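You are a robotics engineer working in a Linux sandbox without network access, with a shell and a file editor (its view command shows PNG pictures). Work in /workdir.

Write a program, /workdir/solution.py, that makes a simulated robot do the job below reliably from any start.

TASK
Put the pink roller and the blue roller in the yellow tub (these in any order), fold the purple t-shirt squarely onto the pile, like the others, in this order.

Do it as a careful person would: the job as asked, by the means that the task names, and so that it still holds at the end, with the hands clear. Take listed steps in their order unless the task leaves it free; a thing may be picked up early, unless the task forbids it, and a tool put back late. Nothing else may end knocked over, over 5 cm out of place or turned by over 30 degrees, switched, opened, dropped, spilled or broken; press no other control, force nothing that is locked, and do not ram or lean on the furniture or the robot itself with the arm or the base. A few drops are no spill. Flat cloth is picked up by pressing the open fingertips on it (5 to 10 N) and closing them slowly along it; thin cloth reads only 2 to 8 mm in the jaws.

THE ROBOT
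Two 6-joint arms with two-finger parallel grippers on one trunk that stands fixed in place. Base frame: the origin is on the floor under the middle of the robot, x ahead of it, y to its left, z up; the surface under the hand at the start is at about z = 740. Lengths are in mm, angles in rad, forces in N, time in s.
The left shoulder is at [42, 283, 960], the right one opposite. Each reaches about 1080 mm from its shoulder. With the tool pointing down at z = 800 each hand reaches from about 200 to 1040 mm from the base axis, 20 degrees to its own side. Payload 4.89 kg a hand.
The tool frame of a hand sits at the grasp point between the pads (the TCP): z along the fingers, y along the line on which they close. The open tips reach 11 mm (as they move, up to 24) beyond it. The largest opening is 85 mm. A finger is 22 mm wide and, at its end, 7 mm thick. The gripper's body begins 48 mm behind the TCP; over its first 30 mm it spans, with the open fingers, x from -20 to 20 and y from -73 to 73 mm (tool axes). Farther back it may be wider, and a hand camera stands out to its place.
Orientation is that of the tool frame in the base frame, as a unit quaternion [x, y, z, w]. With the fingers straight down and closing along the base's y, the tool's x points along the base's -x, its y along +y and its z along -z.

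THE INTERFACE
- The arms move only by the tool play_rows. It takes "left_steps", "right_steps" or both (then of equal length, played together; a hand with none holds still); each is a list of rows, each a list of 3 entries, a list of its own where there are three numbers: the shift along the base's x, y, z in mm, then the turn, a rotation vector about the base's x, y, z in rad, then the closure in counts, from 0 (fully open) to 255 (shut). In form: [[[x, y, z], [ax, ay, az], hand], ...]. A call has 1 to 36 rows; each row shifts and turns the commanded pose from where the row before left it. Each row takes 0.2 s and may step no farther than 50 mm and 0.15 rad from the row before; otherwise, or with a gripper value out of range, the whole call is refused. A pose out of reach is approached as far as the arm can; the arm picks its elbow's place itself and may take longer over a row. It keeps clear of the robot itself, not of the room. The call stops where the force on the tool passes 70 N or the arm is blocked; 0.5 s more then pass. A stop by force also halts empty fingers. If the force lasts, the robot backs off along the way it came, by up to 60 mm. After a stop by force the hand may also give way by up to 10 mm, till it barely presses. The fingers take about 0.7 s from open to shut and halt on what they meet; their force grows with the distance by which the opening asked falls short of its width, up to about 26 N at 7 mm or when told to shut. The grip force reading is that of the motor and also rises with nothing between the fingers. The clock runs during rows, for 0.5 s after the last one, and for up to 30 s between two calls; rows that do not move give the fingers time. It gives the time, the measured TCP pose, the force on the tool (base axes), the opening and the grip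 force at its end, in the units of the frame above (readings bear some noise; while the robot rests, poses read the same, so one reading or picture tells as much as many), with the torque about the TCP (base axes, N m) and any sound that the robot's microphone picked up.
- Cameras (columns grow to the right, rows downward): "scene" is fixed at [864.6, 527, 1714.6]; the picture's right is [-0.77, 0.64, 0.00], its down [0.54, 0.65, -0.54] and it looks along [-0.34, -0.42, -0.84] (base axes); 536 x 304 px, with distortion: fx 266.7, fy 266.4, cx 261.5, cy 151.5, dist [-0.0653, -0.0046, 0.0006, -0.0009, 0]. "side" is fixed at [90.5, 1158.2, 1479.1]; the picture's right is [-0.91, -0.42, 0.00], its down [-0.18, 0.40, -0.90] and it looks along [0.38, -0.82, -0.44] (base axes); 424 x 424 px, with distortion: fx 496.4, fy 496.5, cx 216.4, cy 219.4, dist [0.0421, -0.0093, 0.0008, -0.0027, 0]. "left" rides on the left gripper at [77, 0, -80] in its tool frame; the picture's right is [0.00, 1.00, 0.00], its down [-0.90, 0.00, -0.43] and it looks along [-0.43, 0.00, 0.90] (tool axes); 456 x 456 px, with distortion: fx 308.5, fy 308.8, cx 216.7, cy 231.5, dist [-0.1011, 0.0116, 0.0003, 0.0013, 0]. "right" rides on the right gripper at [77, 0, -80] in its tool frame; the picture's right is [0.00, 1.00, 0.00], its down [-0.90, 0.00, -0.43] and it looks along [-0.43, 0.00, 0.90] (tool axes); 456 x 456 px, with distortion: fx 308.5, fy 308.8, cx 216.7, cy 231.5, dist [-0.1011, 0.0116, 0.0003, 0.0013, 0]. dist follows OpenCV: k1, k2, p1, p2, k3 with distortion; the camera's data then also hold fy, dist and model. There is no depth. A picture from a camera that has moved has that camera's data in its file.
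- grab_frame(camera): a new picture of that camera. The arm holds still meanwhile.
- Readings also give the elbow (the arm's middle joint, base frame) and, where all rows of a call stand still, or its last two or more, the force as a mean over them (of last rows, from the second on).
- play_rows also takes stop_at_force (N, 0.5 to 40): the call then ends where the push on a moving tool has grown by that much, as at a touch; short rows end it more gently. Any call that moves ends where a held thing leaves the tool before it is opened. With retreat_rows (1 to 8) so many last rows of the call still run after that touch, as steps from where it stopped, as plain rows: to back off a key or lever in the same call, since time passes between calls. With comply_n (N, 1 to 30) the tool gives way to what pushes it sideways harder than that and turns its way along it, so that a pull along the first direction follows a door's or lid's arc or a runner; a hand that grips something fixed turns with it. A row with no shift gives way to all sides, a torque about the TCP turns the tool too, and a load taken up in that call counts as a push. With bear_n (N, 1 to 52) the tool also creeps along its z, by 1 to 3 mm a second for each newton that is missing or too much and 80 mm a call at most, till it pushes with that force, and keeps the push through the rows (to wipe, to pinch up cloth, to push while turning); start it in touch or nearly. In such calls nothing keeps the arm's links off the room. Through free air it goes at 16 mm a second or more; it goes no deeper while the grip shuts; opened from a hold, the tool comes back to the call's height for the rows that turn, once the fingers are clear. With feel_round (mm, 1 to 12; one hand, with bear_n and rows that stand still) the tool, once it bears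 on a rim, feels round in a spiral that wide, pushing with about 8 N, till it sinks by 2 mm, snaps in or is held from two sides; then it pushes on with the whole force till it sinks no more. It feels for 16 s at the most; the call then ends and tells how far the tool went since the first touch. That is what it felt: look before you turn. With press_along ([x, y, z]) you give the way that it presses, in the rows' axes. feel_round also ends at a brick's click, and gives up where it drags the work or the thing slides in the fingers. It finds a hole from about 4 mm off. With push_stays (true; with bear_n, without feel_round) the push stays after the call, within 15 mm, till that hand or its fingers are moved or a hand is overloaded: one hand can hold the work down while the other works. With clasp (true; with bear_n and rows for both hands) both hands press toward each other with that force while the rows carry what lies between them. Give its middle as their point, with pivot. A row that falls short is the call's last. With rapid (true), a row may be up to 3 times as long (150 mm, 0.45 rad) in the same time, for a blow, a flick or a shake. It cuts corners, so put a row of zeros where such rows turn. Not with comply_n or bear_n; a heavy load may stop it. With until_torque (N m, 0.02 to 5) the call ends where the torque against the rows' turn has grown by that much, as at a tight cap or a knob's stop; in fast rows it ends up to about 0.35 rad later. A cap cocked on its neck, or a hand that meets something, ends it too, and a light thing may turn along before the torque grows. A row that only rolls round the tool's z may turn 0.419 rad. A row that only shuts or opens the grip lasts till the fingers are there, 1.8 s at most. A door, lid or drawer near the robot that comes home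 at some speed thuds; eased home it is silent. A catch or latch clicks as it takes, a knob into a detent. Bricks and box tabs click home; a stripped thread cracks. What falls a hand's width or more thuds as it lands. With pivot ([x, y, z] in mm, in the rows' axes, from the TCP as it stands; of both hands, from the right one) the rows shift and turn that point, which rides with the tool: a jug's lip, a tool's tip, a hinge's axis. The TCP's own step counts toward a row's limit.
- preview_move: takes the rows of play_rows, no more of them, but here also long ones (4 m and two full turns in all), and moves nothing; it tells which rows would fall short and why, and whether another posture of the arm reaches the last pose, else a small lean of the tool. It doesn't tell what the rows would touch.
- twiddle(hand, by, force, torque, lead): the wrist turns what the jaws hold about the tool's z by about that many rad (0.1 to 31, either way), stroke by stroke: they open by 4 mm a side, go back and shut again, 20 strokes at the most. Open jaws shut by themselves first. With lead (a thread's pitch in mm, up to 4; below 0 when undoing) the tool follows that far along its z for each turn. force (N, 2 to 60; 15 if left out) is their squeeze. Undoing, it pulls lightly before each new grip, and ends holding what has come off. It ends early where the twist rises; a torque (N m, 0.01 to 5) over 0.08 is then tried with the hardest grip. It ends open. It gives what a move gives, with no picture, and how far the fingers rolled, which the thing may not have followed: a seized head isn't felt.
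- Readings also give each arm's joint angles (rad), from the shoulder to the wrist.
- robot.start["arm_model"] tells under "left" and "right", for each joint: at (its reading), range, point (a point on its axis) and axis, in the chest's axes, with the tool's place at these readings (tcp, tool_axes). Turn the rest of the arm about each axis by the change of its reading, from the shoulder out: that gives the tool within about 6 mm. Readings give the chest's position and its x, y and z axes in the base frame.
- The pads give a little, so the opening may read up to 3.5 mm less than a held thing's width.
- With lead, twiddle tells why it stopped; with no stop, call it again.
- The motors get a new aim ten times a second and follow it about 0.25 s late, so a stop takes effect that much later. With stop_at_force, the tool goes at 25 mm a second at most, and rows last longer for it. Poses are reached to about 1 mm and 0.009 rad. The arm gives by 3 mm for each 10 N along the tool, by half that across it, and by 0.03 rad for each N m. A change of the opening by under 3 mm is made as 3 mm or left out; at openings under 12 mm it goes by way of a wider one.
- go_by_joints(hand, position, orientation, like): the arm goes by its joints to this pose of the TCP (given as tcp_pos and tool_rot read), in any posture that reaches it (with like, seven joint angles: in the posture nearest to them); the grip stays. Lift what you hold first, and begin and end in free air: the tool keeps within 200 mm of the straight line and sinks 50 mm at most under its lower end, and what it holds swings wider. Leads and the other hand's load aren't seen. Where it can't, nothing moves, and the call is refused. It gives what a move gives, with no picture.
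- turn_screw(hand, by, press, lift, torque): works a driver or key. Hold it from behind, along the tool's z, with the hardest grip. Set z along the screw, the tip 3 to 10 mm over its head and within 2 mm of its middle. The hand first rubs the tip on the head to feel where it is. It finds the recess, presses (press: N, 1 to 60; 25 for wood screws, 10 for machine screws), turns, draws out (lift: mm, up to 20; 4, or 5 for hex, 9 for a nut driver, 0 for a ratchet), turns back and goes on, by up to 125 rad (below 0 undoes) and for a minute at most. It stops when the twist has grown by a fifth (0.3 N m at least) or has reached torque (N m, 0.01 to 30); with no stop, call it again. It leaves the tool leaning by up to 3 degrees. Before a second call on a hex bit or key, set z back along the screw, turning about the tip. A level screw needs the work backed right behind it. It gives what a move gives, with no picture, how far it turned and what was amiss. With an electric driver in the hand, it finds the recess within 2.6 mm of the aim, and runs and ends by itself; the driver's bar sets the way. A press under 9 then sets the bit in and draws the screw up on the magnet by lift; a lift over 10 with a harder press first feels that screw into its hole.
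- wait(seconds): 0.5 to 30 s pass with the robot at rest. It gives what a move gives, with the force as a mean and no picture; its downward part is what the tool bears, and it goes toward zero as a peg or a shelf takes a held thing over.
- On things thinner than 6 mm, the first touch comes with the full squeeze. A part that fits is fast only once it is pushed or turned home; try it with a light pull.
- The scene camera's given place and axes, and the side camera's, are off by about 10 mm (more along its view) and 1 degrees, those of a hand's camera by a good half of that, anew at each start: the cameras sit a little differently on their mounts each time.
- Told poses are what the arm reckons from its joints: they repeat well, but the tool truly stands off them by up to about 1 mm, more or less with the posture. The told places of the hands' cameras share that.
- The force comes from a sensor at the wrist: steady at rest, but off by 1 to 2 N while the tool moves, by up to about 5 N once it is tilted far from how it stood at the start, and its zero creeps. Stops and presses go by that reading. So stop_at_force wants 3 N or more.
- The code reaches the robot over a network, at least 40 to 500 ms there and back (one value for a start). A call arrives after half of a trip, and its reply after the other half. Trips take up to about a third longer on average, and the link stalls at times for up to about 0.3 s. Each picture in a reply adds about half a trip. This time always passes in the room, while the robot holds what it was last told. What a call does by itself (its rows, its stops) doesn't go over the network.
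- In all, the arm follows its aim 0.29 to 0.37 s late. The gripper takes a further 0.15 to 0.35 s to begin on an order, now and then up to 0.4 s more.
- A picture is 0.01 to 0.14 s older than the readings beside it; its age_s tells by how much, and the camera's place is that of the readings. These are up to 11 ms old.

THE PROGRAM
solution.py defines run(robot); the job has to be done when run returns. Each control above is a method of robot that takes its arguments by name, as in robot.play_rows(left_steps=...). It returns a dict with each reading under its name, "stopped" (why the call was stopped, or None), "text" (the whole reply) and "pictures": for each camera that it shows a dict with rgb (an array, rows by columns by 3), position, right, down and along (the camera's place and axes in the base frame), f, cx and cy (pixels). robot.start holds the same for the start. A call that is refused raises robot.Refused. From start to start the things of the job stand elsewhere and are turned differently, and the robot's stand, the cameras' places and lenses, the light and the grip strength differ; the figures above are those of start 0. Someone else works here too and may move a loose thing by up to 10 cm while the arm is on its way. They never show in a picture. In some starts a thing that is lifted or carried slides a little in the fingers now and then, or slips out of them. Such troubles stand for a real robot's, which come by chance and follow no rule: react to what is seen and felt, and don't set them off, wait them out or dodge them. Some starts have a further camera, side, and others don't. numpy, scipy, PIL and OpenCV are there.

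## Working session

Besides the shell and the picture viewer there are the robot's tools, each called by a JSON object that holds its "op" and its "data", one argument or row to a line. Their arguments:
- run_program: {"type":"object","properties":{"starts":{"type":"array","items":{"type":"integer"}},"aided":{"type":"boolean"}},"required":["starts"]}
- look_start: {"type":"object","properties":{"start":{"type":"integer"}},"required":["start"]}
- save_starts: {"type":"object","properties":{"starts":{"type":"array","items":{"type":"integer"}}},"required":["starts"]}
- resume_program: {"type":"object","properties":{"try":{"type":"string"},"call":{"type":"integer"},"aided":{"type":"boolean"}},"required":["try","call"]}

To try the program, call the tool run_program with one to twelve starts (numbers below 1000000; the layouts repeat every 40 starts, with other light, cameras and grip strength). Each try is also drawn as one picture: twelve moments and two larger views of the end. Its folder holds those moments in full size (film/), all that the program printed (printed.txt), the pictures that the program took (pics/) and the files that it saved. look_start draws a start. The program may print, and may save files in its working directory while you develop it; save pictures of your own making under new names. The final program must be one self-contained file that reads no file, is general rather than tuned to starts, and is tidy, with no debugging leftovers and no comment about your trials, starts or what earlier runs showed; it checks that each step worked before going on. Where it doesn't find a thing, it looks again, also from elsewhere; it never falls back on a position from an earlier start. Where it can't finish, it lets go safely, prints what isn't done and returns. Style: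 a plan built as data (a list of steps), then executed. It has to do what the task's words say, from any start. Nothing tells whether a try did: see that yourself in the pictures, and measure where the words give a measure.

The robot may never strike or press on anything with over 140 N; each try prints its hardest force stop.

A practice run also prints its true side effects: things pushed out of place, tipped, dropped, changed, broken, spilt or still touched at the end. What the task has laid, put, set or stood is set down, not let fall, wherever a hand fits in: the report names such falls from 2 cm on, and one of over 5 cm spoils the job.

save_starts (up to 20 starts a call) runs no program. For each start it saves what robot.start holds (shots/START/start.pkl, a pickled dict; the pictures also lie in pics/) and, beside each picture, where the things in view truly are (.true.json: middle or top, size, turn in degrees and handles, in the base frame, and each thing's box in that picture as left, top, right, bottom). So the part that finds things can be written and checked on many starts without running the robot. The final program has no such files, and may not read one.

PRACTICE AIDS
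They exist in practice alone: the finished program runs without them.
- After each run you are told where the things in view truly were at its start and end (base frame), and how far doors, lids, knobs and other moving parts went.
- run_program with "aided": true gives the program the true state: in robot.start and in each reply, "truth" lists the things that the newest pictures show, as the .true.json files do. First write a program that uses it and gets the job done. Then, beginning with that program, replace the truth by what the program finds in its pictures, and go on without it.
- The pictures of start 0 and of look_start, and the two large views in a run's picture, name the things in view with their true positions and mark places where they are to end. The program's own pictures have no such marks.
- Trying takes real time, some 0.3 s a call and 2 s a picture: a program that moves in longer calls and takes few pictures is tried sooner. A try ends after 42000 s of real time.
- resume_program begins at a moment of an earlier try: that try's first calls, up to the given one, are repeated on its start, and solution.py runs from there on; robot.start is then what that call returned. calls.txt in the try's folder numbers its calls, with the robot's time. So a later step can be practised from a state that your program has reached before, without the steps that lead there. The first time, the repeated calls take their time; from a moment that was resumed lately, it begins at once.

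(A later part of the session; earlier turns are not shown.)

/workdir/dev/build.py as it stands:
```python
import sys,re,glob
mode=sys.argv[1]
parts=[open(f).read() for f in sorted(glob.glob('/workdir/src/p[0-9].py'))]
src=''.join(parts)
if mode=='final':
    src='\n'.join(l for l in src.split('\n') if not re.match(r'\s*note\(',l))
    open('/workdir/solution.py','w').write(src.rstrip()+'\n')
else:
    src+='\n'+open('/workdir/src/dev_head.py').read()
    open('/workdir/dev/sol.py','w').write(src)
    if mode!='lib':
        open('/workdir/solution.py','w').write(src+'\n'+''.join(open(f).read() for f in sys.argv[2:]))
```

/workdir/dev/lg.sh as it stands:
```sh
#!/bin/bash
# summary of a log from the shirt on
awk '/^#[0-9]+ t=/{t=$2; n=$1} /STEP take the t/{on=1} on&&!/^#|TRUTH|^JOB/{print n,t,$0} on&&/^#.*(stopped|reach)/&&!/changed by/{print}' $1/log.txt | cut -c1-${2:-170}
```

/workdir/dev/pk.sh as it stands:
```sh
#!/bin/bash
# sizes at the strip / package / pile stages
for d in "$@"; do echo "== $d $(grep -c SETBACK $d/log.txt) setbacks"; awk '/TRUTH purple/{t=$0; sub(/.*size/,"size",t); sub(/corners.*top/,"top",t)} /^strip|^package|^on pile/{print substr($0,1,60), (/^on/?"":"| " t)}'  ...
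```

{"op": "run_program", "data": {
  "starts": [201,204,206,207,209,211,212,214,215,216,234,236],
  "aided": true
}}

```text
start 201: the program ran to its end; ended at 496 s after 236 calls; force stops 0; side effects: none; picture: runs/027_start201/film.png
truly, at the start (base frame, mm): pink roller middle [640.0, -169.0, 756.0], turned 160.0 degrees; roller tub top [548.0, -436.0, 744.0], turned -114.0 degrees; blue roller middle [638.0, -284.0, 756.0], turned -143.0 degrees; purple pyjama t-shirt middle [804.0, 383.0, 770.0], its own corners (two of the hem, then the upper outer ends) [[903.0, 331.0, 746.0], [749.0, 291.0, 746.0], [788.0, 324.0, 759.0], [876.0, 422.0, 745.0]], the middle of its top edge [726.0, 394.0, 745.0], 22% lying open; yellow tub middle [548.0, -436.0, 765.0], turned -114.0 degrees
truly, at the end (base frame, mm): pink roller middle [555.0, -411.0, 760.0], turned -112.0 degrees; roller tub top [548.0, -436.0, 744.0], turned -114.0 degrees; blue roller middle [534.0, -460.0, 761.0], turned -114.0 degrees; purple pyjama t-shirt middle [826.0, -527.0, 794.0], its own corners (two of the hem, then the upper outer ends) [[926.0, -444.0, 803.0], [943.0, -571.0, 790.0], [878.0, -503.0, 793.0], [851.0, -539.0, 795.0]], the middle of its top edge [928.0, -546.0, 793.0], 28% lying open; yellow tub middle [548.0, -436.0, 765.0], turned -114.0 degrees; white laundry basket middle [806.0, 364.0, 770.0], turned 6.0 degrees; folded pink t-shirt middle [827.0, -528.0, 771.0], turned -90.0 degrees

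start 204: the program ran to its end; ended at 465 s after 236 calls; force stops 0; side effects: none; picture: runs/027_start204/film.png
truly, at the start (base frame, mm): pink roller middle [361.0, -221.0, 756.0], turned 16.0 degrees; roller tub top [369.0, -514.0, 744.0], turned -88.0 degrees; blue roller middle [341.0, -334.0, 756.0], turned -32.0 degrees; purple pyjama t-shirt middle [594.0, 336.0, 770.0], its own corners (two of the hem, then the upper outer ends) [[683.0, 269.0, 746.0], [526.0, 254.0, 746.0], [569.0, 280.0, 759.0], [672.0, 363.0, 745.0]], the middle of its top edge [519.0, 360.0, 745.0], 22% lying open; folded pink t-shirt middle [578.0, -581.0, 771.0], turned -89.0 degrees; folded green t-shirt middle [587.0, -576.0, 750.0], turned -91.0 degrees; white laundry basket middle [593.0, 317.0, 770.0], turned -4.0 degrees; yellow tub middle [369.0, -514.0, 765.0], turned -88.0 degrees
truly, at the end (base frame, mm): pink roller middle [371.0, -538.0, 761.0], turned 91.0 degrees; roller tub top [369.0, -514.0, 744.0], turned -88.0 degrees; blue roller middle [368.0, -487.0, 761.0], turned 93.0 degrees; purple pyjama t-shirt middle [580.0, -581.0, 795.0], its own corners (two of the hem, then the upper outer ends) [[703.0, -537.0, 787.0], [701.0, -635.0, 795.0], [602.0, -578.0, 794.0], [576.0, -541.0, 792.0]], the middle of its top edge [674.0, -589.0, 797.0], 27% lying open; yellow tub middle [369.0, -514.0, 765.0], turned -88.0 degrees; folded pink t-shirt middle [578.0, -582.0, 771.0], turned -90.0 degrees; white globe bulb middle [518.0, 564.0, 777.0], turned 90.0 degrees; white laundry basket middle [593.0, 317.0, 770.0], turned -4.0 degrees; folded green t-shirt middle [585.0, -586.0, 750.0], turned -91.0 degrees; white globe bulb middle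 [598.0, 564.0, 777.0], turned 90.0 degrees; white globe bulb middle [518.0, 630.0, 777.0], turned 90.0 degrees; grey bulb tray middle [518.0, 597.0, 751.0], turned -90.0 degrees; white globe bulb middle [598.0, 630.0, 777.0], turned 90.0 degrees

start 206: the program ran to its end; ended at 370 s after 223 calls; force stops 0; side effects: none; picture: runs/027_start206/film.png
truly, at the start (base frame, mm): pink roller middle [653.0, -173.0, 756.0], turned 155.0 degrees; roller tub top [535.0, -402.0, 744.0], turned -107.0 degrees; blue roller middle [585.0, -229.0, 756.0], turned -9.0 degrees; purple pyjama t-shirt middle [759.0, 429.0, 770.0], its own corners (two of the hem, then the upper outer ends) [[856.0, 373.0, 746.0], [702.0, 338.0, 746.0], [742.0, 370.0, 759.0], [833.0, 465.0, 745.0]], the middle of its top edge [682.0, 443.0, 745.0], 21% lying open; yellow tub middle [535.0, -402.0, 765.0], turned -107.0 degrees; folded pink t-shirt middle [778.0, -481.0, 771.0], turned -89.0 degrees; folded green t-shirt middle [786.0, -476.0, 750.0], turned -91.0 degrees; white laundry basket middle [761.0, 410.0, 770.0], turned 4.0 degrees
truly, at the end (base frame, mm): pink roller middle [541.0, -380.0, 761.0], turned -105.0 degrees; roller tub top [535.0, -402.0, 744.0], turned -107.0 degrees; blue roller middle [525.0, -429.0, 761.0], turned -106.0 degrees; purple pyjama t-shirt middle [771.0, -478.0, 795.0], its own corners (two of the hem, then the upper outer ends) [[890.0, -470.0, 796.0], [878.0, -523.0, 791.0], [760.0, -469.0, 795.0], [764.0, -422.0, 790.0]], the middle of its top edge [871.0, -468.0, 799.0], 27% lying open; yellow tub middle [535.0, -402.0, 765.0], turned -107.0 degrees; white globe bulb middle [638.0, 664.0, 777.0], turned 90.0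 degrees; white laundry basket middle [761.0, 410.0, 770.0], turned 4.0 degrees; folded pink t-shirt middle [783.0, -481.0, 771.0], turned -91.0 degrees; white globe bulb middle [718.0, 664.0, 777.0], turned 90.0 degrees; folded green t-shirt middle [788.0, -486.0, 750.0], turned -91.0 degrees

start 207: the program ran to its end; ended at 419 s after 226 calls; force stops 0; side effects: none; picture: runs/027_start207/film.png
truly, at the start (base frame, mm): pink roller middle [754.0, -177.0, 756.0], turned 164.0 degrees; roller tub top [667.0, -381.0, 744.0], turned -89.0 degrees; blue roller middle [645.0, -191.0, 756.0], turned 5.0 degrees; purple pyjama t-shirt middle [905.0, 433.0, 770.0], its own corners (two of the hem, then the upper outer ends) [[999.0, 373.0, 746.0], [843.0, 345.0, 746.0], [885.0, 375.0, 759.0], [980.0, 466.0, 745.0]], the middle of its top edge [828.0, 450.0, 745.0], 22% lying open; yellow tub middle [667.0, -381.0, 765.0], turned -89.0 degrees
truly, at the end (base frame, mm): pink roller middle [664.0, -407.0, 760.0], turned 89.0 degrees; roller tub top [667.0, -381.0, 744.0], turned -89.0 degrees; blue roller middle [663.0, -353.0, 761.0], turned 91.0 degrees; purple pyjama t-shirt middle [881.0, -477.0, 795.0], its own corners (two of the hem, then the upper outer ends) [[1007.0, -467.0, 787.0], [987.0, -501.0, 797.0], [903.0, -443.0, 796.0], [916.0, -517.0, 791.0]], the middle of its top edge [986.0, -475.0, 800.0], 27% lying open; yellow tub middle [667.0, -381.0, 765.0], turned -89.0 degrees; white globe bulb middle [738.0, 664.0, 777.0], turned 90.0 degrees; folded pink t-shirt middle [885.0, -475.0, 771.0], turned -91.0 degrees

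start 209: the program ran to its end; ended at 375 s after 221 calls; force stops 0; side effects: none; picture: runs/027_start209/film.png
truly, at the start (base frame, mm): pink roller middle [604.0, -128.0, 756.0], turned 29.0 degrees; roller tub top [523.0, -425.0, 744.0], turned -82.0 degrees; blue roller middle [594.0, -214.0, 756.0], turned -171.0 degrees; purple pyjama t-shirt middle [806.0, 440.0, 770.0], its own corners (two of the hem, then the upper outer ends) [[902.0, 382.0, 746.0], [747.0, 350.0, 746.0], [787.0, 381.0, 759.0], [881.0, 475.0, 745.0]], the middle of its top edge [730.0, 455.0, 745.0], 22% lying open; white laundry basket middle [807.0, 421.0, 770.0], turned 2.0 degrees; yellow tub middle [523.0, -425.0, 765.0], turned -82.0 degrees; white globe bulb middle [718.0, 664.0, 777.0], turned 90.0 degrees; white globe bulb middle [638.0, 664.0, 777.0], turned 90.0 degrees; white globe bulb middle [798.0, 664.0, 777.0], turned 90.0 degrees; grey bulb tray middle [718.0, 697.0, 751.0], turned -90.0 degrees; white globe bulb middle [718.0, 730.0, 777.0], turned 90.0 degrees
truly, at the end (base frame, mm): pink roller middle [524.0, -449.0, 761.0], turned 96.0 degrees; roller tub top [523.0, -425.0, 744.0], turned -82.0 degrees; blue roller middle [518.0, -398.0, 761.0], turned 98.0 degrees; purple pyjama t-shirt middle [768.0, -478.0, 796.0], its own corners (two of the hem, then the upper outer ends) [[900.0, -441.0, 791.0], [890.0, -519.0, 793.0], [768.0, -436.0, 806.0], [768.0, -438.0, 796.0]], the middle of its top edge [854.0, -468.0, 796.0], 27% lying open; yellow tub middle [523.0, -425.0, 765.0], turned -82.0 degrees; white globe bulb middle [638.0, 664.0, 777.0], turned 90.0 degrees; folded pink t-shirt middle [781.0, -480.0, 771.0],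 turned -91.0 degrees; white globe bulb middle [718.0, 664.0, 777.0], turned 90.0 degrees; folded green t-shirt middle [784.0, -485.0, 750.0], turned -91.0 degrees; white laundry basket middle [807.0, 421.0, 770.0], turned 2.0 degrees; white globe bulb middle [638.0, 730.0, 777.0], turned 90.0 degrees

start 211: the program ran to its end; ended at 476 s after 251 calls; force stops 0; side effects: none; picture: runs/027_start211/film.png
truly, at the start (base frame, mm): pink roller middle [481.0, -179.0, 756.0], turned -28.0 degrees; roller tub top [347.0, -419.0, 744.0], turned -88.0 degrees; blue roller middle [418.0, -204.0, 756.0], turned -179.0 degrees; purple pyjama t-shirt middle [691.0, 386.0, 770.0], its own corners (two of the hem, then the upper outer ends) [[791.0, 337.0, 746.0], [640.0, 291.0, 746.0], [677.0, 326.0, 759.0], [762.0, 427.0, 745.0]], the middle of its top edge [613.0, 394.0, 745.0], 22% lying open; white laundry basket middle [693.0, 367.0, 770.0], turned 8.0 degrees; folded pink t-shirt middle [628.0, -531.0, 771.0], turned -89.0 degrees; folded green t-shirt middle [636.0, -526.0, 750.0], turned -91.0 degrees; white globe bulb middle [648.0, 614.0, 777.0], turned 90.0 degrees; white globe bulb middle [568.0, 614.0, 777.0], turned 90.0 degrees; yellow tub middle [347.0, -419.0, 765.0], turned -88.0 degrees; white globe bulb middle [488.0, 614.0, 777.0], turned 90.0 degrees; grey bulb tray middle [568.0, 647.0, 751.0], turned -90.0 degrees
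truly, at the end (base frame, mm): pink roller middle [342.0, -451.0, 761.0], turned -88.0 degrees; roller tub top [347.0, -419.0, 744.0], turned -88.0 degrees; blue roller middle [339.0, -384.0, 761.0], turned 92.0 degrees; purple pyjama t-shirt middle [619.0, -524.0, 795.0], its own corners (two of the hem, then the upper outer ends) [[743.0, -513.0, 798.0], [744.0, -600.0, 790.0], [638.0, -474.0, 802.0], [596.0, -486.0, 798.0]], the middle of its top edge [707.0, -526.0, 792.0], 28% lying open; yellow tub middle [347.0, -419.0, 765.0], turned -88.0 degrees; white globe bulb middle [488.0, 614.0, 777.0], turned 90.0 degrees; folded pink t-shirt middle [630.0, -527.0, 771.0], turned -91.0 degrees; white globe bulb middle [568.0, 614.0, 777.0], turned 90.0 degrees; folded green t-shirt middle [635.0, -532.0, 750.0], turned -91.0 degrees; white globe bulb middle [488.0, 680.0, 777.0], turned 90.0 degrees; white globe bulb middle [648.0, 614.0, 777.0], turned 90.0 degrees; white laundry basket middle [693.0, 367.0, 770.0], turned 8.0 degrees; white globe bulb middle [568.0, 680.0, 777.0], turned 90.0 degrees; grey bulb tray middle [568.0, 647.0, 751.0], turned -90.0 degrees

start 212: the program ran to its end; ended at 810 s after 379 calls; force stops 0; side effects: none; picture: runs/027_start212/film.png
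truly, at the start (base frame, mm): pink roller middle [590.0, -207.0, 756.0], turned -6.0 degrees; blue roller middle [504.0, -179.0, 756.0], turned 170.0 degrees; purple pyjama t-shirt middle [760.0, 370.0, 770.0], its own corners (two of the hem, then the upper outer ends) [[826.0, 280.0, 746.0], [670.0, 311.0, 746.0], [720.0, 324.0, 759.0], [842.0, 374.0, 745.0]], the middle of its top edge [695.0, 414.0, 745.0], 22% lying open; folded pink t-shirt middle [728.0, -531.0, 771.0], turned -89.0 degrees; folded green t-shirt middle [737.0, -526.0, 750.0], turned -91.0 degrees; yellow tub middle [462.0, -394.0, 765.0], turned -106.0 degrees; white laundry basket middle [753.0, 353.0, 770.0], turned -20.0 degrees
truly, at the end (base frame, mm): pink roller middle [462.0, -361.0, 761.0], turned 74.0 degrees; roller tub top [462.0, -394.0, 744.0], turned -106.0 degrees; blue roller middle [444.0, -411.0, 761.0], turned 75.0 degrees; purple pyjama t-shirt middle [582.0, -8.0, 747.0], its own corners (two of the hem, then the upper outer ends) [[831.0, 105.0, 745.0], [838.0, -74.0, 759.0], [480.0, -57.0, 774.0], [475.0, 158.0, 741.0]], the middle of its top edge [372.0, -29.0, 742.0], 67% lying open; yellow tub middle [462.0, -394.0, 765.0], turned -106.0 degrees
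lay the t-shirt on the pile: the shirt is not folded squarely

start 214: the program ran to its end; ended at 413 s after 224 calls; force stops 0; side effects: none; picture: runs/027_start214/film.png
truly, at the start (base frame, mm): pink roller middle [547.0, -221.0, 756.0], turned 3.0 degrees; roller tub top [435.0, -451.0, 744.0], turned -123.0 degrees; blue roller middle [450.0, -296.0, 756.0], turned -5.0 degrees; purple pyjama t-shirt middle [737.0, 348.0, 770.0], its own corners (two of the hem, then the upper outer ends) [[837.0, 298.0, 746.0], [684.0, 254.0, 746.0], [722.0, 288.0, 759.0], [809.0, 388.0, 745.0]], the middle of its top edge [659.0, 358.0, 745.0], 22% lying open; yellow tub middle [435.0, -451.0, 765.0], turned -123.0 degrees; folded pink t-shirt middle [678.0, -581.0, 771.0], turned -89.0 degrees; folded green t-shirt middle [687.0, -576.0, 750.0], turned -91.0 degrees; white laundry basket middle [739.0, 329.0, 770.0], turned 7.0 degrees
truly, at the end (base frame, mm): pink roller middle [446.0, -427.0, 760.0], turned -122.0 degrees; roller tub top [435.0, -451.0, 744.0], turned -123.0 degrees; blue roller middle [415.0, -471.0, 761.0], turned -123.0 degrees; purple pyjama t-shirt middle [672.0, -578.0, 796.0], its own corners (two of the hem, then the upper outer ends) [[801.0, -550.0, 786.0], [796.0, -634.0, 793.0], [662.0, -610.0, 791.0], [648.0, -547.0, 795.0]], the middle of its top edge [767.0, -573.0, 797.0], 28% lying open; yellow tub middle [435.0, -451.0, 765.0], turned -123.0 degrees; white globe bulb middle [538.0, 564.0, 777.0], turned 90.0 degrees; white globe bulb middle [618.0, 564.0, 777.0], turned 90.0 degrees; folded pink t-shirt middle [678.0, -577.0, 771.0], turned -90.0 degrees; white globe bulb middle [538.0, 630.0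, 777.0], turned 90.0 degrees; folded green t-shirt middle [683.0, -581.0, 750.0], turned -91.0 degrees; white globe bulb middle [618.0, 630.0, 777.0], turned 90.0 degrees; white globe bulb middle [698.0, 564.0, 777.0], turned 90.0 degrees; grey bulb tray middle [618.0, 597.0, 751.0], turned -90.0 degrees; white laundry basket middle [739.0, 329.0, 770.0], turned 7.0 degrees

start 215: the program ran to its end; ended at 458 s after 253 calls; force stops 0; side effects: none; picture: runs/027_start215/film.png
truly, at the start (base frame, mm): pink roller middle [610.0, -217.0, 756.0], turned -30.0 degrees; roller tub top [539.0, -451.0, 744.0], turned -103.0 degrees; blue roller middle [550.0, -310.0, 756.0], turned 3.0 degrees; purple pyjama t-shirt middle [751.0, 326.0, 770.0], its own corners (two of the hem, then the upper outer ends) [[854.0, 282.0, 746.0], [705.0, 229.0, 746.0], [740.0, 265.0, 759.0], [820.0, 370.0, 745.0]], the middle of its top edge [673.0, 330.0, 745.0], 22% lying open; white laundry basket middle [755.0, 307.0, 770.0], turned 10.0 degrees; yellow tub middle [539.0, -451.0, 765.0], turned -103.0 degrees
truly, at the end (base frame, mm): pink roller middle [543.0, -424.0, 761.0], turned 77.0 degrees; roller tub top [539.0, -451.0, 744.0], turned -103.0 degrees; blue roller middle [530.0, -480.0, 761.0], turned -103.0 degrees; purple pyjama t-shirt middle [776.0, -574.0, 794.0], its own corners (two of the hem, then the upper outer ends) [[891.0, -552.0, 801.0], [903.0, -624.0, 795.0], [807.0, -527.0, 805.0], [762.0, -522.0, 790.0]], the middle of its top edge [880.0, -572.0, 800.0], 25% lying open; yellow tub middle [539.0, -451.0, 765.0], turned -103.0 degrees; white globe bulb middle [638.0, 564.0, 777.0], turned 90.0 degrees; white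 laundry basket middle [755.0, 307.0, 770.0], turned 10.0 degrees; folded pink t-shirt middle [778.0, -580.0, 771.0], turned -91.0 degrees; white globe bulb middle [718.0, 564.0, 777.0], turned 90.0 degrees; folded green t-shirt middle [782.0, -584.0, 750.0], turned -91.0 degrees

start 216: the program ran to its end; ended at 404 s after 238 calls; force stops 0; side effects: none; picture: runs/027_start216/film.png
truly, at the start (base frame, mm): pink roller middle [736.0, -128.0, 756.0], turned 149.0 degrees; roller tub top [618.0, -427.0, 744.0], turned -117.0 degrees; blue roller middle [644.0, -137.0, 756.0], turned -172.0 degrees; purple pyjama t-shirt middle [863.0, 457.0, 770.0], its own corners (two of the hem, then the upper outer ends) [[956.0, 395.0, 746.0], [799.0, 370.0, 746.0], [841.0, 399.0, 759.0], [938.0, 488.0, 745.0]], the middle of its top edge [786.0, 475.0, 745.0], 22% lying open; yellow tub middle [618.0, -427.0, 765.0], turned -117.0 degrees; white laundry basket middle [863.0, 438.0, 770.0], turned 0.0 degrees; white globe bulb middle [738.0, 664.0, 777.0], turned 90.0 degrees; white globe bulb middle [818.0, 664.0, 777.0], turned 90.0 degrees; folded pink t-shirt middle [878.0, -481.0, 771.0], turned -89.0 degrees; white globe bulb middle [738.0, 730.0, 777.0], turned 90.0 degrees
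truly, at the end (base frame, mm): pink roller middle [628.0, -402.0, 761.0], turned 63.0 degrees; roller tub top [618.0, -427.0, 744.0], turned -117.0 degrees; blue roller middle [604.0, -453.0, 761.0], turned -117.0 degrees; purple pyjama t-shirt middle [878.0, -486.0, 794.0], its own corners (two of the hem, then the upper outer ends) [[981.0, -428.0, 790.0], [980.0, -546.0, 790.0], [935.0, -458.0, 802.0], [845.0, -452.0, 799.0]], the middle of its top edge [1002.0, -498.0, 783.0], 29% lying open; yellow tub middle [618.0, -427.0, 765.0], turned -117.0 degrees; white globe bulb middle [738.0, 664.0, 777.0], turned 90.0 degrees; white laundry basket middle [863.0, 438.0, 770.0], turned 0.0 degrees; folded pink t-shirt middle [881.0, -478.0, 771.0], turned -91.0 degrees

start 234: the program ran to its end; ended at 382 s after 223 calls; force stops 0; side effects: none; picture: runs/027_start234/film.png
truly, at the start (base frame, mm): pink roller middle [535.0, -377.0, 756.0], turned 11.0 degrees; roller tub top [407.0, -627.0, 744.0], turned -102.0 degrees; blue roller middle [466.0, -380.0, 756.0], turned -145.0 degrees; purple pyjama t-shirt middle [718.0, 260.0, 770.0], its own corners (two of the hem, then the upper outer ends) [[813.0, 200.0, 746.0], [657.0, 171.0, 746.0], [698.0, 201.0, 759.0], [793.0, 293.0, 745.0]], the middle of its top edge [641.0, 276.0, 745.0], 22% lying open; white laundry basket middle [718.0, 241.0, 770.0], turned 2.0 degrees; yellow tub middle [407.0, -627.0, 765.0], turned -102.0 degrees; white globe bulb middle [618.0, 464.0, 777.0], turned 90.0 degrees; white globe bulb middle [698.0, 464.0, 777.0], turned 90.0 degrees; folded pink t-shirt middle [678.0, -681.0, 771.0], turned -89.0 degrees; white globe bulb middle [538.0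, 464.0, 777.0], turned 90.0 degrees
truly, at the end (base frame, mm): pink roller middle [407.0, -596.0, 761.0], turned 78.0 degrees; roller tub top [407.0, -627.0, 744.0], turned -102.0 degrees; blue roller middle [396.0, -650.0, 761.0], turned 78.0 degrees; purple pyjama t-shirt middle [675.0, -673.0, 795.0], its own corners (two of the hem, then the upper outer ends) [[805.0, -651.0, 804.0], [789.0, -713.0, 800.0], [684.0, -670.0, 796.0], [668.0, -632.0, 796.0]], the middle of its top edge [775.0, -669.0, 802.0], 27% lying open; yellow tub middle [407.0, -627.0, 765.0], turned -102.0 degrees; white globe bulb middle [538.0, 464.0, 777.0], turned 90.0 degrees; white globe bulb middle [618.0, 464.0, 777.0], turned 90.0 degrees; white globe bulb middle [538.0, 530.0, 777.0], turned 90.0 degrees; folded pink t-shirt middle [677.0, -677.0, 771.0], turned -90.0 degrees; white globe bulb middle [618.0, 530.0, 777.0], turned 90.0 degrees; white globe bulb middle [698.0, 464.0, 777.0], turned 90.0 degrees; folded green t-shirt middle [685.0, -681.0, 750.0], turned -91.0 degrees; white laundry basket middle [718.0, 241.0, 770.0], turned 2.0 degrees; grey bulb tray middle [618.0, 497.0, 751.0], turned -90.0 degrees

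start 236: the program ran to its end; ended at 501 s after 262 calls; force stops 0; side effects: none; picture: runs/027_start236/film.png
truly, at the start (base frame, mm): pink roller middle [427.0, -172.0, 756.0], turned 173.0 degrees; roller tub top [349.0, -368.0, 744.0], turned -110.0 degrees; blue roller middle [355.0, -212.0, 756.0], turned 39.0 degrees; purple pyjama t-shirt middle [603.0, 422.0, 770.0], its own corners (two of the hem, then the upper outer ends) [[706.0, 380.0, 746.0], [558.0, 324.0, 746.0], [593.0, 361.0, 759.0], [671.0, 468.0, 745.0]], the middle of its top edge [524.0, 424.0, 745.0], 22% lying open; white laundry basket middle [607.0, 403.0, 770.0], turned 12.0 degrees; yellow tub middle [349.0, -368.0, 765.0], turned -110.0 degrees; folded pink t-shirt middle [578.0, -481.0, 771.0], turned -89.0 degrees; folded green t-shirt middle [586.0, -476.0, 750.0], turned -91.0 degrees
truly, at the end (base frame, mm): pink roller middle [354.0, -338.0, 761.0], turned 70.0 degrees; roller tub top [349.0, -368.0, 744.0], turned -110.0 degrees; blue roller middle [340.0, -388.0, 761.0], turned 70.0 degrees; purple pyjama t-shirt middle [580.0, -477.0, 794.0], its own corners (two of the hem, then the upper outer ends) [[702.0, -440.0, 794.0], [703.0, -518.0, 800.0], [591.0, -445.0, 801.0], [617.0, -489.0, 792.0]], the middle of its top edge [690.0, -493.0, 801.0], 27% lying open; yellow tub middle [349.0, -368.0, 765.0], turned -110.0 degrees; folded pink t-shirt middle [575.0, -476.0, 771.0], turned -91.0 degrees; white globe bulb middle [438.0, 664.0, 777.0], turned 90.0 degrees; folded green t-shirt middle [581.0, -480.0, 750.0], turned -91.0 degrees; white laundry basket middle [607.0, 403.0, 770.0], turned 12.0 degrees; white globe bulb middle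 [518.0, 664.0, 777.0], turned 90.0 degrees; white globe bulb middle [598.0, 664.0, 777.0], turned 90.0 degrees; grey bulb tray middle [518.0, 697.0, 751.0], turned -90.0 degrees
```

```bash
cd /workdir; for d in runs/027_*; do echo "$d $(grep -c SETBACK $d/log.txt) $(grep -h SETBACK $d/log.txt | cut -c1-90 | tr '\n' ';')"; done; N=4 dev/pk.sh runs/027_* | cut -c1-130; cat dev/t33.py dev/t32.py
```

```text
runs/027_start201 0 
runs/027_start204 0 
runs/027_start206 0 
runs/027_start207 0 
runs/027_start209 0 
runs/027_start211 0 
runs/027_start212 1 SETBACK lay the t-shirt on the pile the shirt is not folded squarely;
runs/027_start214 0 
runs/027_start215 0 
runs/027_start216 0 
runs/027_start234 0 
runs/027_start236 0 
== runs/027_start201 0 setbacks
package ([641 14] -0.05 [117 103]) 0.879 | size [219 169] top 782
package ([638 18] 0 [116 103]) 0.884 | size [219 169] top 782
package ([835 -263] -0.0213 [119 115]) 0.926 | size [200 242] top 819
on pile [2.52 1.4] 0.0135 4.03 
== runs/027_start204 0 setbacks
package ([580 -35] 0.18 [114 102]) 0.925 | size [189 225] top 785
package ([581 -36] 0.197 [115 101]) 0.925 | size [189 225] top 785
package ([587 -386] 0 [118 111]) 0.905 | size [189 232] top 822
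on pile [2.93 -5.59] 0.0448 11 
== runs/027_start206 0 setbacks
strip ([663 -5.21] 0.00952 [241 101]) | size [169 467] top 790
package ([639 -14] 0 [115 104]) 0.946 | size [197 213] top 780
package ([778 -316] -0.047 [123 108]) 0.906 | size [226 169] top 819
on pile [-3.5 9.32] -0.00367 9.61 
== runs/027_start207 0 setbacks
package ([671 -29] 0.106 [116 98]) 0.916 | size [191 213] top 788
package ([671 -28] 0.108 [116 98]) 0.909 | size [191 222] top 788
package ([886 -188] -0.0713 [119 108]) 0.914 | size [225 172] top 819
on pile [0.0598 4.6] -0.0305 8.27 
== runs/027_start209 0 setbacks
package ([648 -1.5] 0.131 [116 97]) 0.917 | size [180 223] top 785
package ([648 -1.95] 0.124 [116 97]) 0.919 | size [180 223] top 785
package ([781 -319] -0.027 [121 113]) 0.89 | size [234 189] top 819
on pile [-2.59 7.61] 0.0235 10 
== runs/027_start211 0 setbacks
package ([627 2.34] 0.0877 [115 99]) 0.953 | size [197 216] top 785
package ([627 3.23] 0.0798 [115 99]) 0.95 | size [197 216] top 785
package ([631 -387] -0.073 [125 111]) 0.923 | size [236 179] top 820
on pile [-1.98 1.83] -0.0192 4.22 
== runs/027_start212 1 setbacks
strip ([607 -14] 0.0278 [237 101]) | size [168 447] top 784
package ([640 -8.02] -0.04 [115 110]) 0.887 | size [217 204] top 784
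package ([640 -7.59] -0.0294 [113 111]) 0.893 | size [217 204] top 784
package ([731 -377] 0 [120 119]) 0.915 | size [218 219] top 830
== runs/027_start214 0 setbacks
package ([644 -46] 0 [114 103]) 0.938 | size [204 217] top 784
package ([643 -46] 0 [115 103]) 0.93 | size [204 217] top 784
package ([687 -384] -0.0508 [122 111]) 0.932 | size [231 181] top 820
on pile [3.48 1.99] 0.00494 3.91 
== runs/027_start215 0 setbacks
package ([637 -67] 0 [116 100]) 0.952 | size [194 217] top 784
package ([637 -67] 0 [116 100]) 0.951 | size [194 217] top 784
package ([787 -325] 0 [120 104]) 0.922 | size [196 244] top 820
on pile [4.27 1.85] 0.0586 10 
== runs/027_start216 0 setbacks
package ([638 12] -0.0345 [119 102]) 0.897 | size [219 176] top 797
package ([638 12] -0.0588 [118 103]) 0.905 | size [219 176] top 797
package ([884 -201] -0.0599 [120 117]) 0.89 | size [211 221] top 815
on pile [1.92 -3.21] -0.0108 4.42 
== runs/027_start234 0 setbacks
package ([642 -136] 0.0759 [114 98]) 0.942 | size [196 219] top 785
package ([642 -135] 0.078 [114 99]) 0.941 | size [196 219] top 785
package ([688 -387] 0 [125 113]) 0.887 | size [222 190] top 820
on pile [4.98 1.48] 0.0371 9.2 
== runs/027_start236 0 setbacks
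package ([578 -17] -0.103 [120 100]) 0.938 | size [220 200] top 786
package ([578 -17] -0.105 [120 101]) 0.937 | size [220 200] top 786
package ([587 -363] 0 [122 108]) 0.909 | size [237 205] top 828
on pile [3.95 1.22] 0.0483 9.25 
exec(open('/workdir/dev/states.py').read())
ims=[]
for a in sys.argv[1:]:
    d='runs/'+a; P=[s for s in states(d) if s['kind']=='pile']
    if not P: continue
    s=P[-1]; L=open(d+'/log.txt').read().split('\n'); i=[k for k,l in enumerate(L) if l.startswith(f"#{s['n']} picture")][0]
    tl=[l for l in L[i:i+4] if 'TRUTH purple' in l][0]; C=np.array(eval(re.sub(r'(?<=[\d)]) (?=[-\d(])',',',tl[tl.index('corners')+8:tl.index(' top')])),float)
    pl=[l for l in L[:i+4] if 'TRUTH pile' in l][-1]; w=pl.replace('(',' ').replace(')',' ').split(); pc=np.array(w[2:4],float); py=np.radians(float(w[5]))+QUARTER
    pic=pictures(s); c=Cloth(pic,pc-250,pc+250,53); lo=np.round(pc-150)
    im=render(pic,lo,lo+300,1.,53)
    for p in C: cv2.circle(im,tuple(int(v) for v in (p[:2]-lo)[::-1]),2,(0,255,255),-1)
    cv2.polylines(im,[(corners(Box(pc,py,np.array([122,107.5])))-lo)[:,::-1].astype('i4')],True,(0,255,0),1)
    q=turned(c.points-pc,-py)
    print(a[-3:],'inside',c.inside(C[:,:2]).round(),'z',C[:,2]-740,'outline x',q[:,0].min().round(),q[:,0].max().round(),'y',q[:,1].min().round(),q[:,1].max().round(), 'truth', turned(C[:,:2]-pc,-py).round().tolist())
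    cv2.putText(im,a[-3:],(2,11),0,.4,(0,255,255),1); ims.append(im)
tile(ims,5)
exec(open('/workdir/dev/states.py').read())
ims=[]
for a in sys.argv[1:]:
    d='runs/'+a; S=states(d)
    H=[s for s in S if s['step']=='fold it in half']; P=[s for s in S if s['kind']=='pile']
    row=[show(s,1.6,(250,150),(s['truth'][:2,:2].mean(0)+s['neck'][:2])/2) for s in H[:1]]
    two=[show(s,1.6,(156,150),(s['truth'][:2,:2].mean(0)+s['neck'][:2])/2-(105,0),12) for s in H[1:2]]+[show(s,1.6,(156,150),(s['truth'][:2,:2].mean(0)+s['neck'][:2])/2-(105,0),53) for s in P[-1:]]
    im=np.zeros((392,376,3),'u1')
    for r in row: im[:r.shape[0],:188]=r[:,:188]
    for i,r in enumerate(two): im[196*i:196*i+195,188:]=r[:195,:188]
    ims.append(im)
tile(ims,4)
```

```bash
cd /workdir && python3 dev/build.py lib && python3 dev/t33.py $(cd runs; ls -d 027_*) 2>&1 | cut -c1-220
```

```text
201 inside [  4.  -1. -11.  -6.] z [66. 54. 33. 45.] outline x -115.0 125.0 y -115.0 116.0 truth [[-109.0, 101.0], [-111.0, -99.0], [129.0, -77.0], [127.0, 78.0]]
204 inside [ -2.  -4. -10.  -3.] z [58. 54. 33. 50.] outline x -111.0 127.0 y -115.0 108.0 truth [[-106.0, 99.0], [-107.0, -90.0], [125.0, -89.0], [117.0, 109.0]]
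206 inside [ 0. -5. -6.  2.] z [55. 43. 45. 57.] outline x -127.0 121.0 y -105.0 110.0 truth [[-118.0, -99.0], [108.0, -91.0], [125.0, 77.0], [-111.0, 98.0]]
207 inside [-4.  3. -8. -4.] z [53. 48. 41. 45.] outline x -118.0 124.0 y -108.0 105.0 truth [[-121.0, -95.0], [105.0, -99.0], [132.0, 71.0], [-102.0, 92.0]]
209 inside [ 4. -6. -7.  4.] z [61. 46. 39. 64.] outline x -122.0 120.0 y -109.0 117.0 truth [[-115.0, -88.0], [118.0, -96.0], [120.0, 93.0], [-118.0, 89.0]]
211 inside [  6. -10.  -4.   2.] z [64. 30. 44. 59.] outline x -128.0 128.0 y -111.0 110.0 truth [[-117.0, -94.0], [120.0, -99.0], [128.0, 80.0], [-109.0, 104.0]]
212 inside [ 5.  0. -3. -4.] z [58. 48. 44. 42.] outline x -117.0 124.0 y -122.0 116.0 truth [[-108.0, 111.0], [-103.0, -107.0], [116.0, -103.0], [117.0, 94.0]]
214 inside [ 3. -4. -3.  6.] z [61. 46. 43. 62.] outline x -118.0 130.0 y -108.0 115.0 truth [[-111.0, -92.0], [120.0, -104.0], [131.0, 77.0], [-99.0, 111.0]]
215 inside [-3.  0. -8. -8.] z [49. 58. 43. 47.] outline x -117.0 125.0 y -100.0 109.0 truth [[-103.0, 101.0], [-112.0, -94.0], [132.0, -72.0], [126.0, 88.0]]
216 inside [-2.  6. -8. -2.] z [48. 60. 49. 56.] outline x -118.0 125.0 y -128.0 107.0 truth [[-115.0, -104.0], [95.0, -119.0], [105.0, 102.0], [-102.0, 94.0]]
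234 inside [-3. -2. -2.  5.] z [53. 42. 50. 61.] outline x -120.0 132.0 y -112.0 116.0 truth [[-113.0, -93.0], [109.0, -92.0], [124.0, 97.0], [-102.0, 103.0]]
236 inside [-4. -7. -8. -2.] z [55. 48. 39. 48.] outline x -114.0 130.0 y -108.0 111.0 truth [[-111.0, -96.0], [127.0, -103.0], [128.0, 103.0], [-101.0, 94.0]]
```

View /workdir/v/a.png

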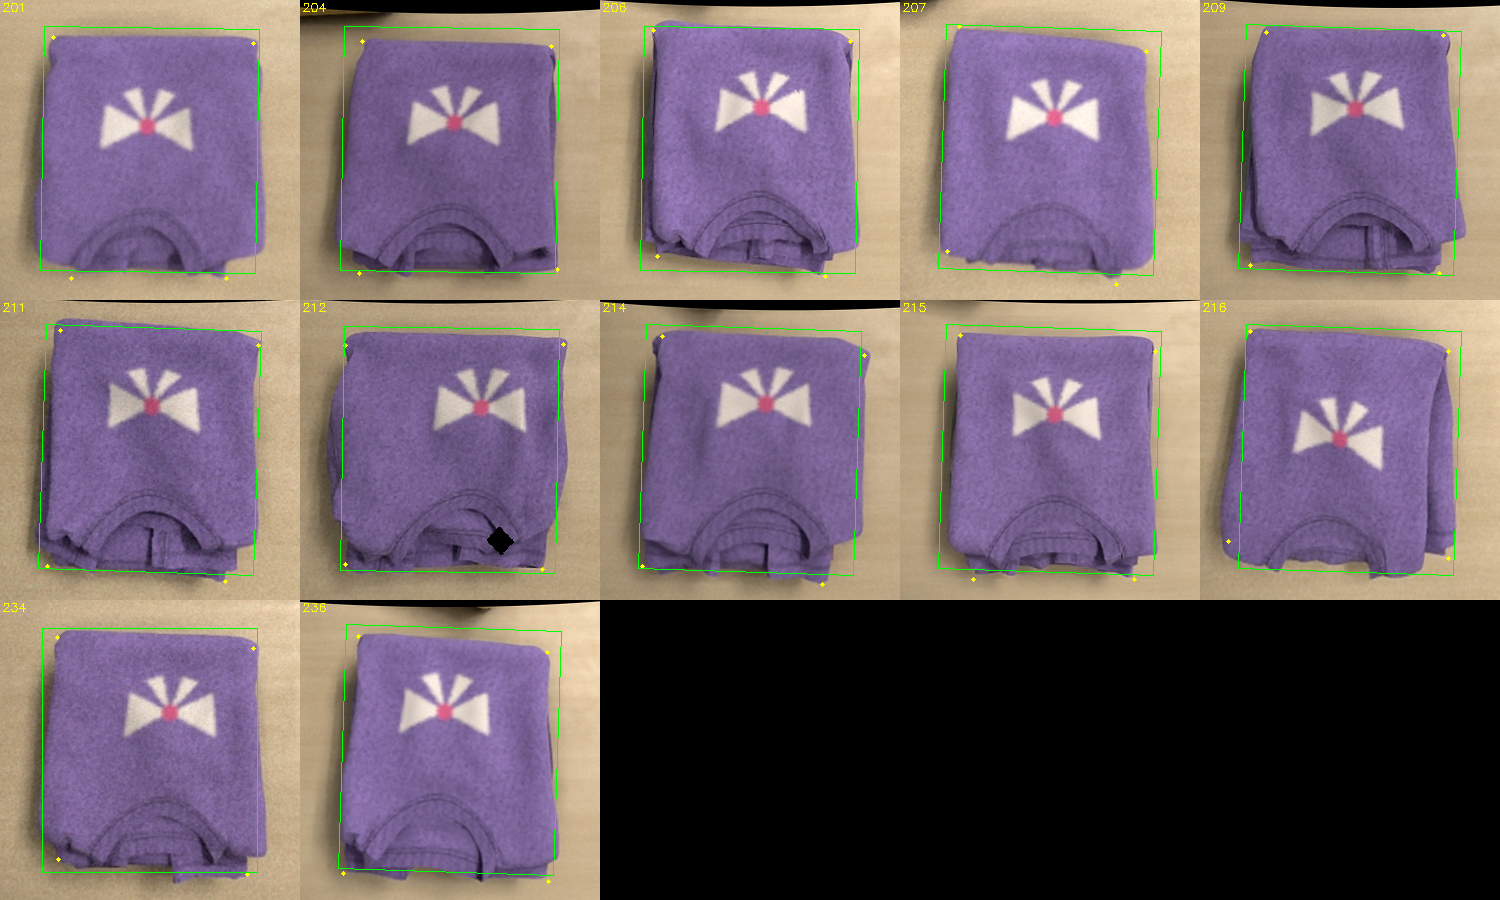

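```bash
cd /workdir && cat dev/t31.py; python3 dev/t31.py 027_start212 027_start216 027_start201 2>&1 | tail -3; dev/lg.sh runs/027_start212 150 | grep -v LOOKED | tail -62
```

```text
exec(open('/workdir/dev/states.py').read())
ims=[]
for a in sys.argv[1:]:
    d='runs/'+a; S=[s for s in states(d)]
    last=None
    for s in S:
        if s['step'].startswith(('fold','lay')) and not (last is not None and np.abs(last['truth']-s['truth']).max()<3):
            if s['kind']=='pile': ims.append(show(s,1.6,(260,240),s['truth'][:,:2].mean(0),53))
            else: ims.append(show(s,1.6,(260,240),(s['edge']+240,s['middle'])))
            last=s
tile(ims[:20],5)
#226 t=453.7 STEP take the t-shirt out
#229 t=458.6 basket ([753 351] -0.355 [136 126]) heap [722 -379]
#238 t=484.4 pile ([729 -377] -0.0354 [116 106])
#244 t=500.3 pile ([726 -526] -0.0421 [116 104])
#248 t=508.1 basket ([753 351] -0.355 [136 126]) heap [403 105]
#252 t=515.3 middle -30 -6.21 -54
#255 t=527.4 corner left [663 12]
#262 t=548.0 corner right [657 -102]
#268 t=562.0 width 452 True
#270 t=570.4 STEP spread the t-shirt out
#274 t=577.3 fit ([389 295] [0.326 -0.945]) 0.289 area 110376 motif 1184
#274 t=577.3 collar [413 251] [0.715 -0.699] 3.93 area 110376
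#274 t=577.3 edge ends 9.62 [[377 -198] [663 -78]]
#283 t=598.1 width 316 True
#289 t=612.3 fit ([818 -39] [-1 -0.000448]) 0.157 area 136464 motif 0
#289 t=612.3 collar [792 -68] [-0.975 0.223] 1.54 area 136464
#289 t=612.3 edge ends 9.89 [[613 -258] [789 -108]]
#289 t=612.3 by shoulders {left:[713 -163] right:[770 50]} True False
#297 t=628.6 width 260 False
#303 t=643.5 fit ([371 -31] [0.998 -0.0592]) 0.123 area 141312 motif 2172
#303 t=643.5 collar [734 79] [-0.11 -0.994] 3.63 area 141312
#303 t=643.5 edge ends 12 [[819 76] [469 170]]
#303 t=643.5 corner left [819 76]
#311 t=664.0 corner right [659 -214]
#318 t=678.9 width 557 True
#324 t=693.1 fit ([557 255] [-0.367 -0.93]) 0.354 area 104896 motif 0
#324 t=693.1 collar [635 -6.22] [-0.952 0.306] 3.19 area 104896
#324 t=693.1 edge ends 11 [[657 180] [375 336]]
#333 t=715.0 width 357 True
#339 t=729.9 fit ([818 -82] [-0.998 0.0688]) 0.197 area 129348 motif 2056
#339 t=729.9 collar [621 -218] [-0.364 0.931] 1.67 area 129348
#339 t=729.9 edge ends 12 [[345 -200] [581 -236]]
#339 t=729.9 by shoulders {left:[735 -124] right:[472 -221]} False True
#348 t=751.0 width 299 True
#354 t=765.7 fit ([358 -31] [1 -0.0227]) 0.0151 area 160188 motif 0
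#354 t=765.7 STEP fold its right side in
#360 t=773.6 check 1 -2.5 4.95
#360 t=773.6 side -1 210 [165 477] (-0.116 209) (176 193 208 187 168 169 168 167 168)
#365 t=782.1 fold right (186 150) (16 132) [490 -50 758 0.0831 0.0498 -0.598]
#371 t=793.5 check 1 -2.32 -1.82
#371 t=793.5 side -1 96 [168 419] (-0.124 209) (94 96 90 85 96 124 149 168 110)
#376 t=802.0 fold right [157 399] (46 460) [817 -87 751 -0.525 -0.134 -0.349]
#379 t=810.2 CRASH Traceback (most recent call last):
#379 t=810.2   File "solution.py", line 1525, in run
#379 t=810.2     try: note('UNDONE',[s.name for s in execute(job,[wrap(s) for s in PLAN])]); robot.side()
#379 t=810.2                                         ~~~~~~~^^^^^^^^^^^^^^^^^^^^^^^^^^^^^
#379 t=810.2   File "solution.py", line 1455, in execute
#379 t=810.2     step.action(job, *step.arguments)
#379 t=810.2     ~~~~~~~~~~~^^^^^^^^^^^^^^^^^^^^^^
#379 t=810.2   File "solution.py", line 1523, in act
#379 t=810.2     st.action(job,*a)
#379 t=810.2     ~~~~~~~~~^^^^^^^^
#379 t=810.2   File "solution.py", line 1216, in fold_side
#379 t=810.2     cloth = look_at_shirt(job)
#379 t=810.2   File "solution.py", line 723, in look_at_shirt
#379 t=810.2     pictures += [rig.look(hand) for hand in HANDS]
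#379 t=810.2                  ~~~~~~~~^^^^^^
#379 t=810.2   File "solution.py", line 1516, in timed
#379 t=810.2     if job.rig.reading['t']>TIME_LIMIT: raise Late()
#379 t=810.2                                         ^^^^^^^^^^^^
#379 t=810.2 <run_path>.Late
#379 t=810.2 
```

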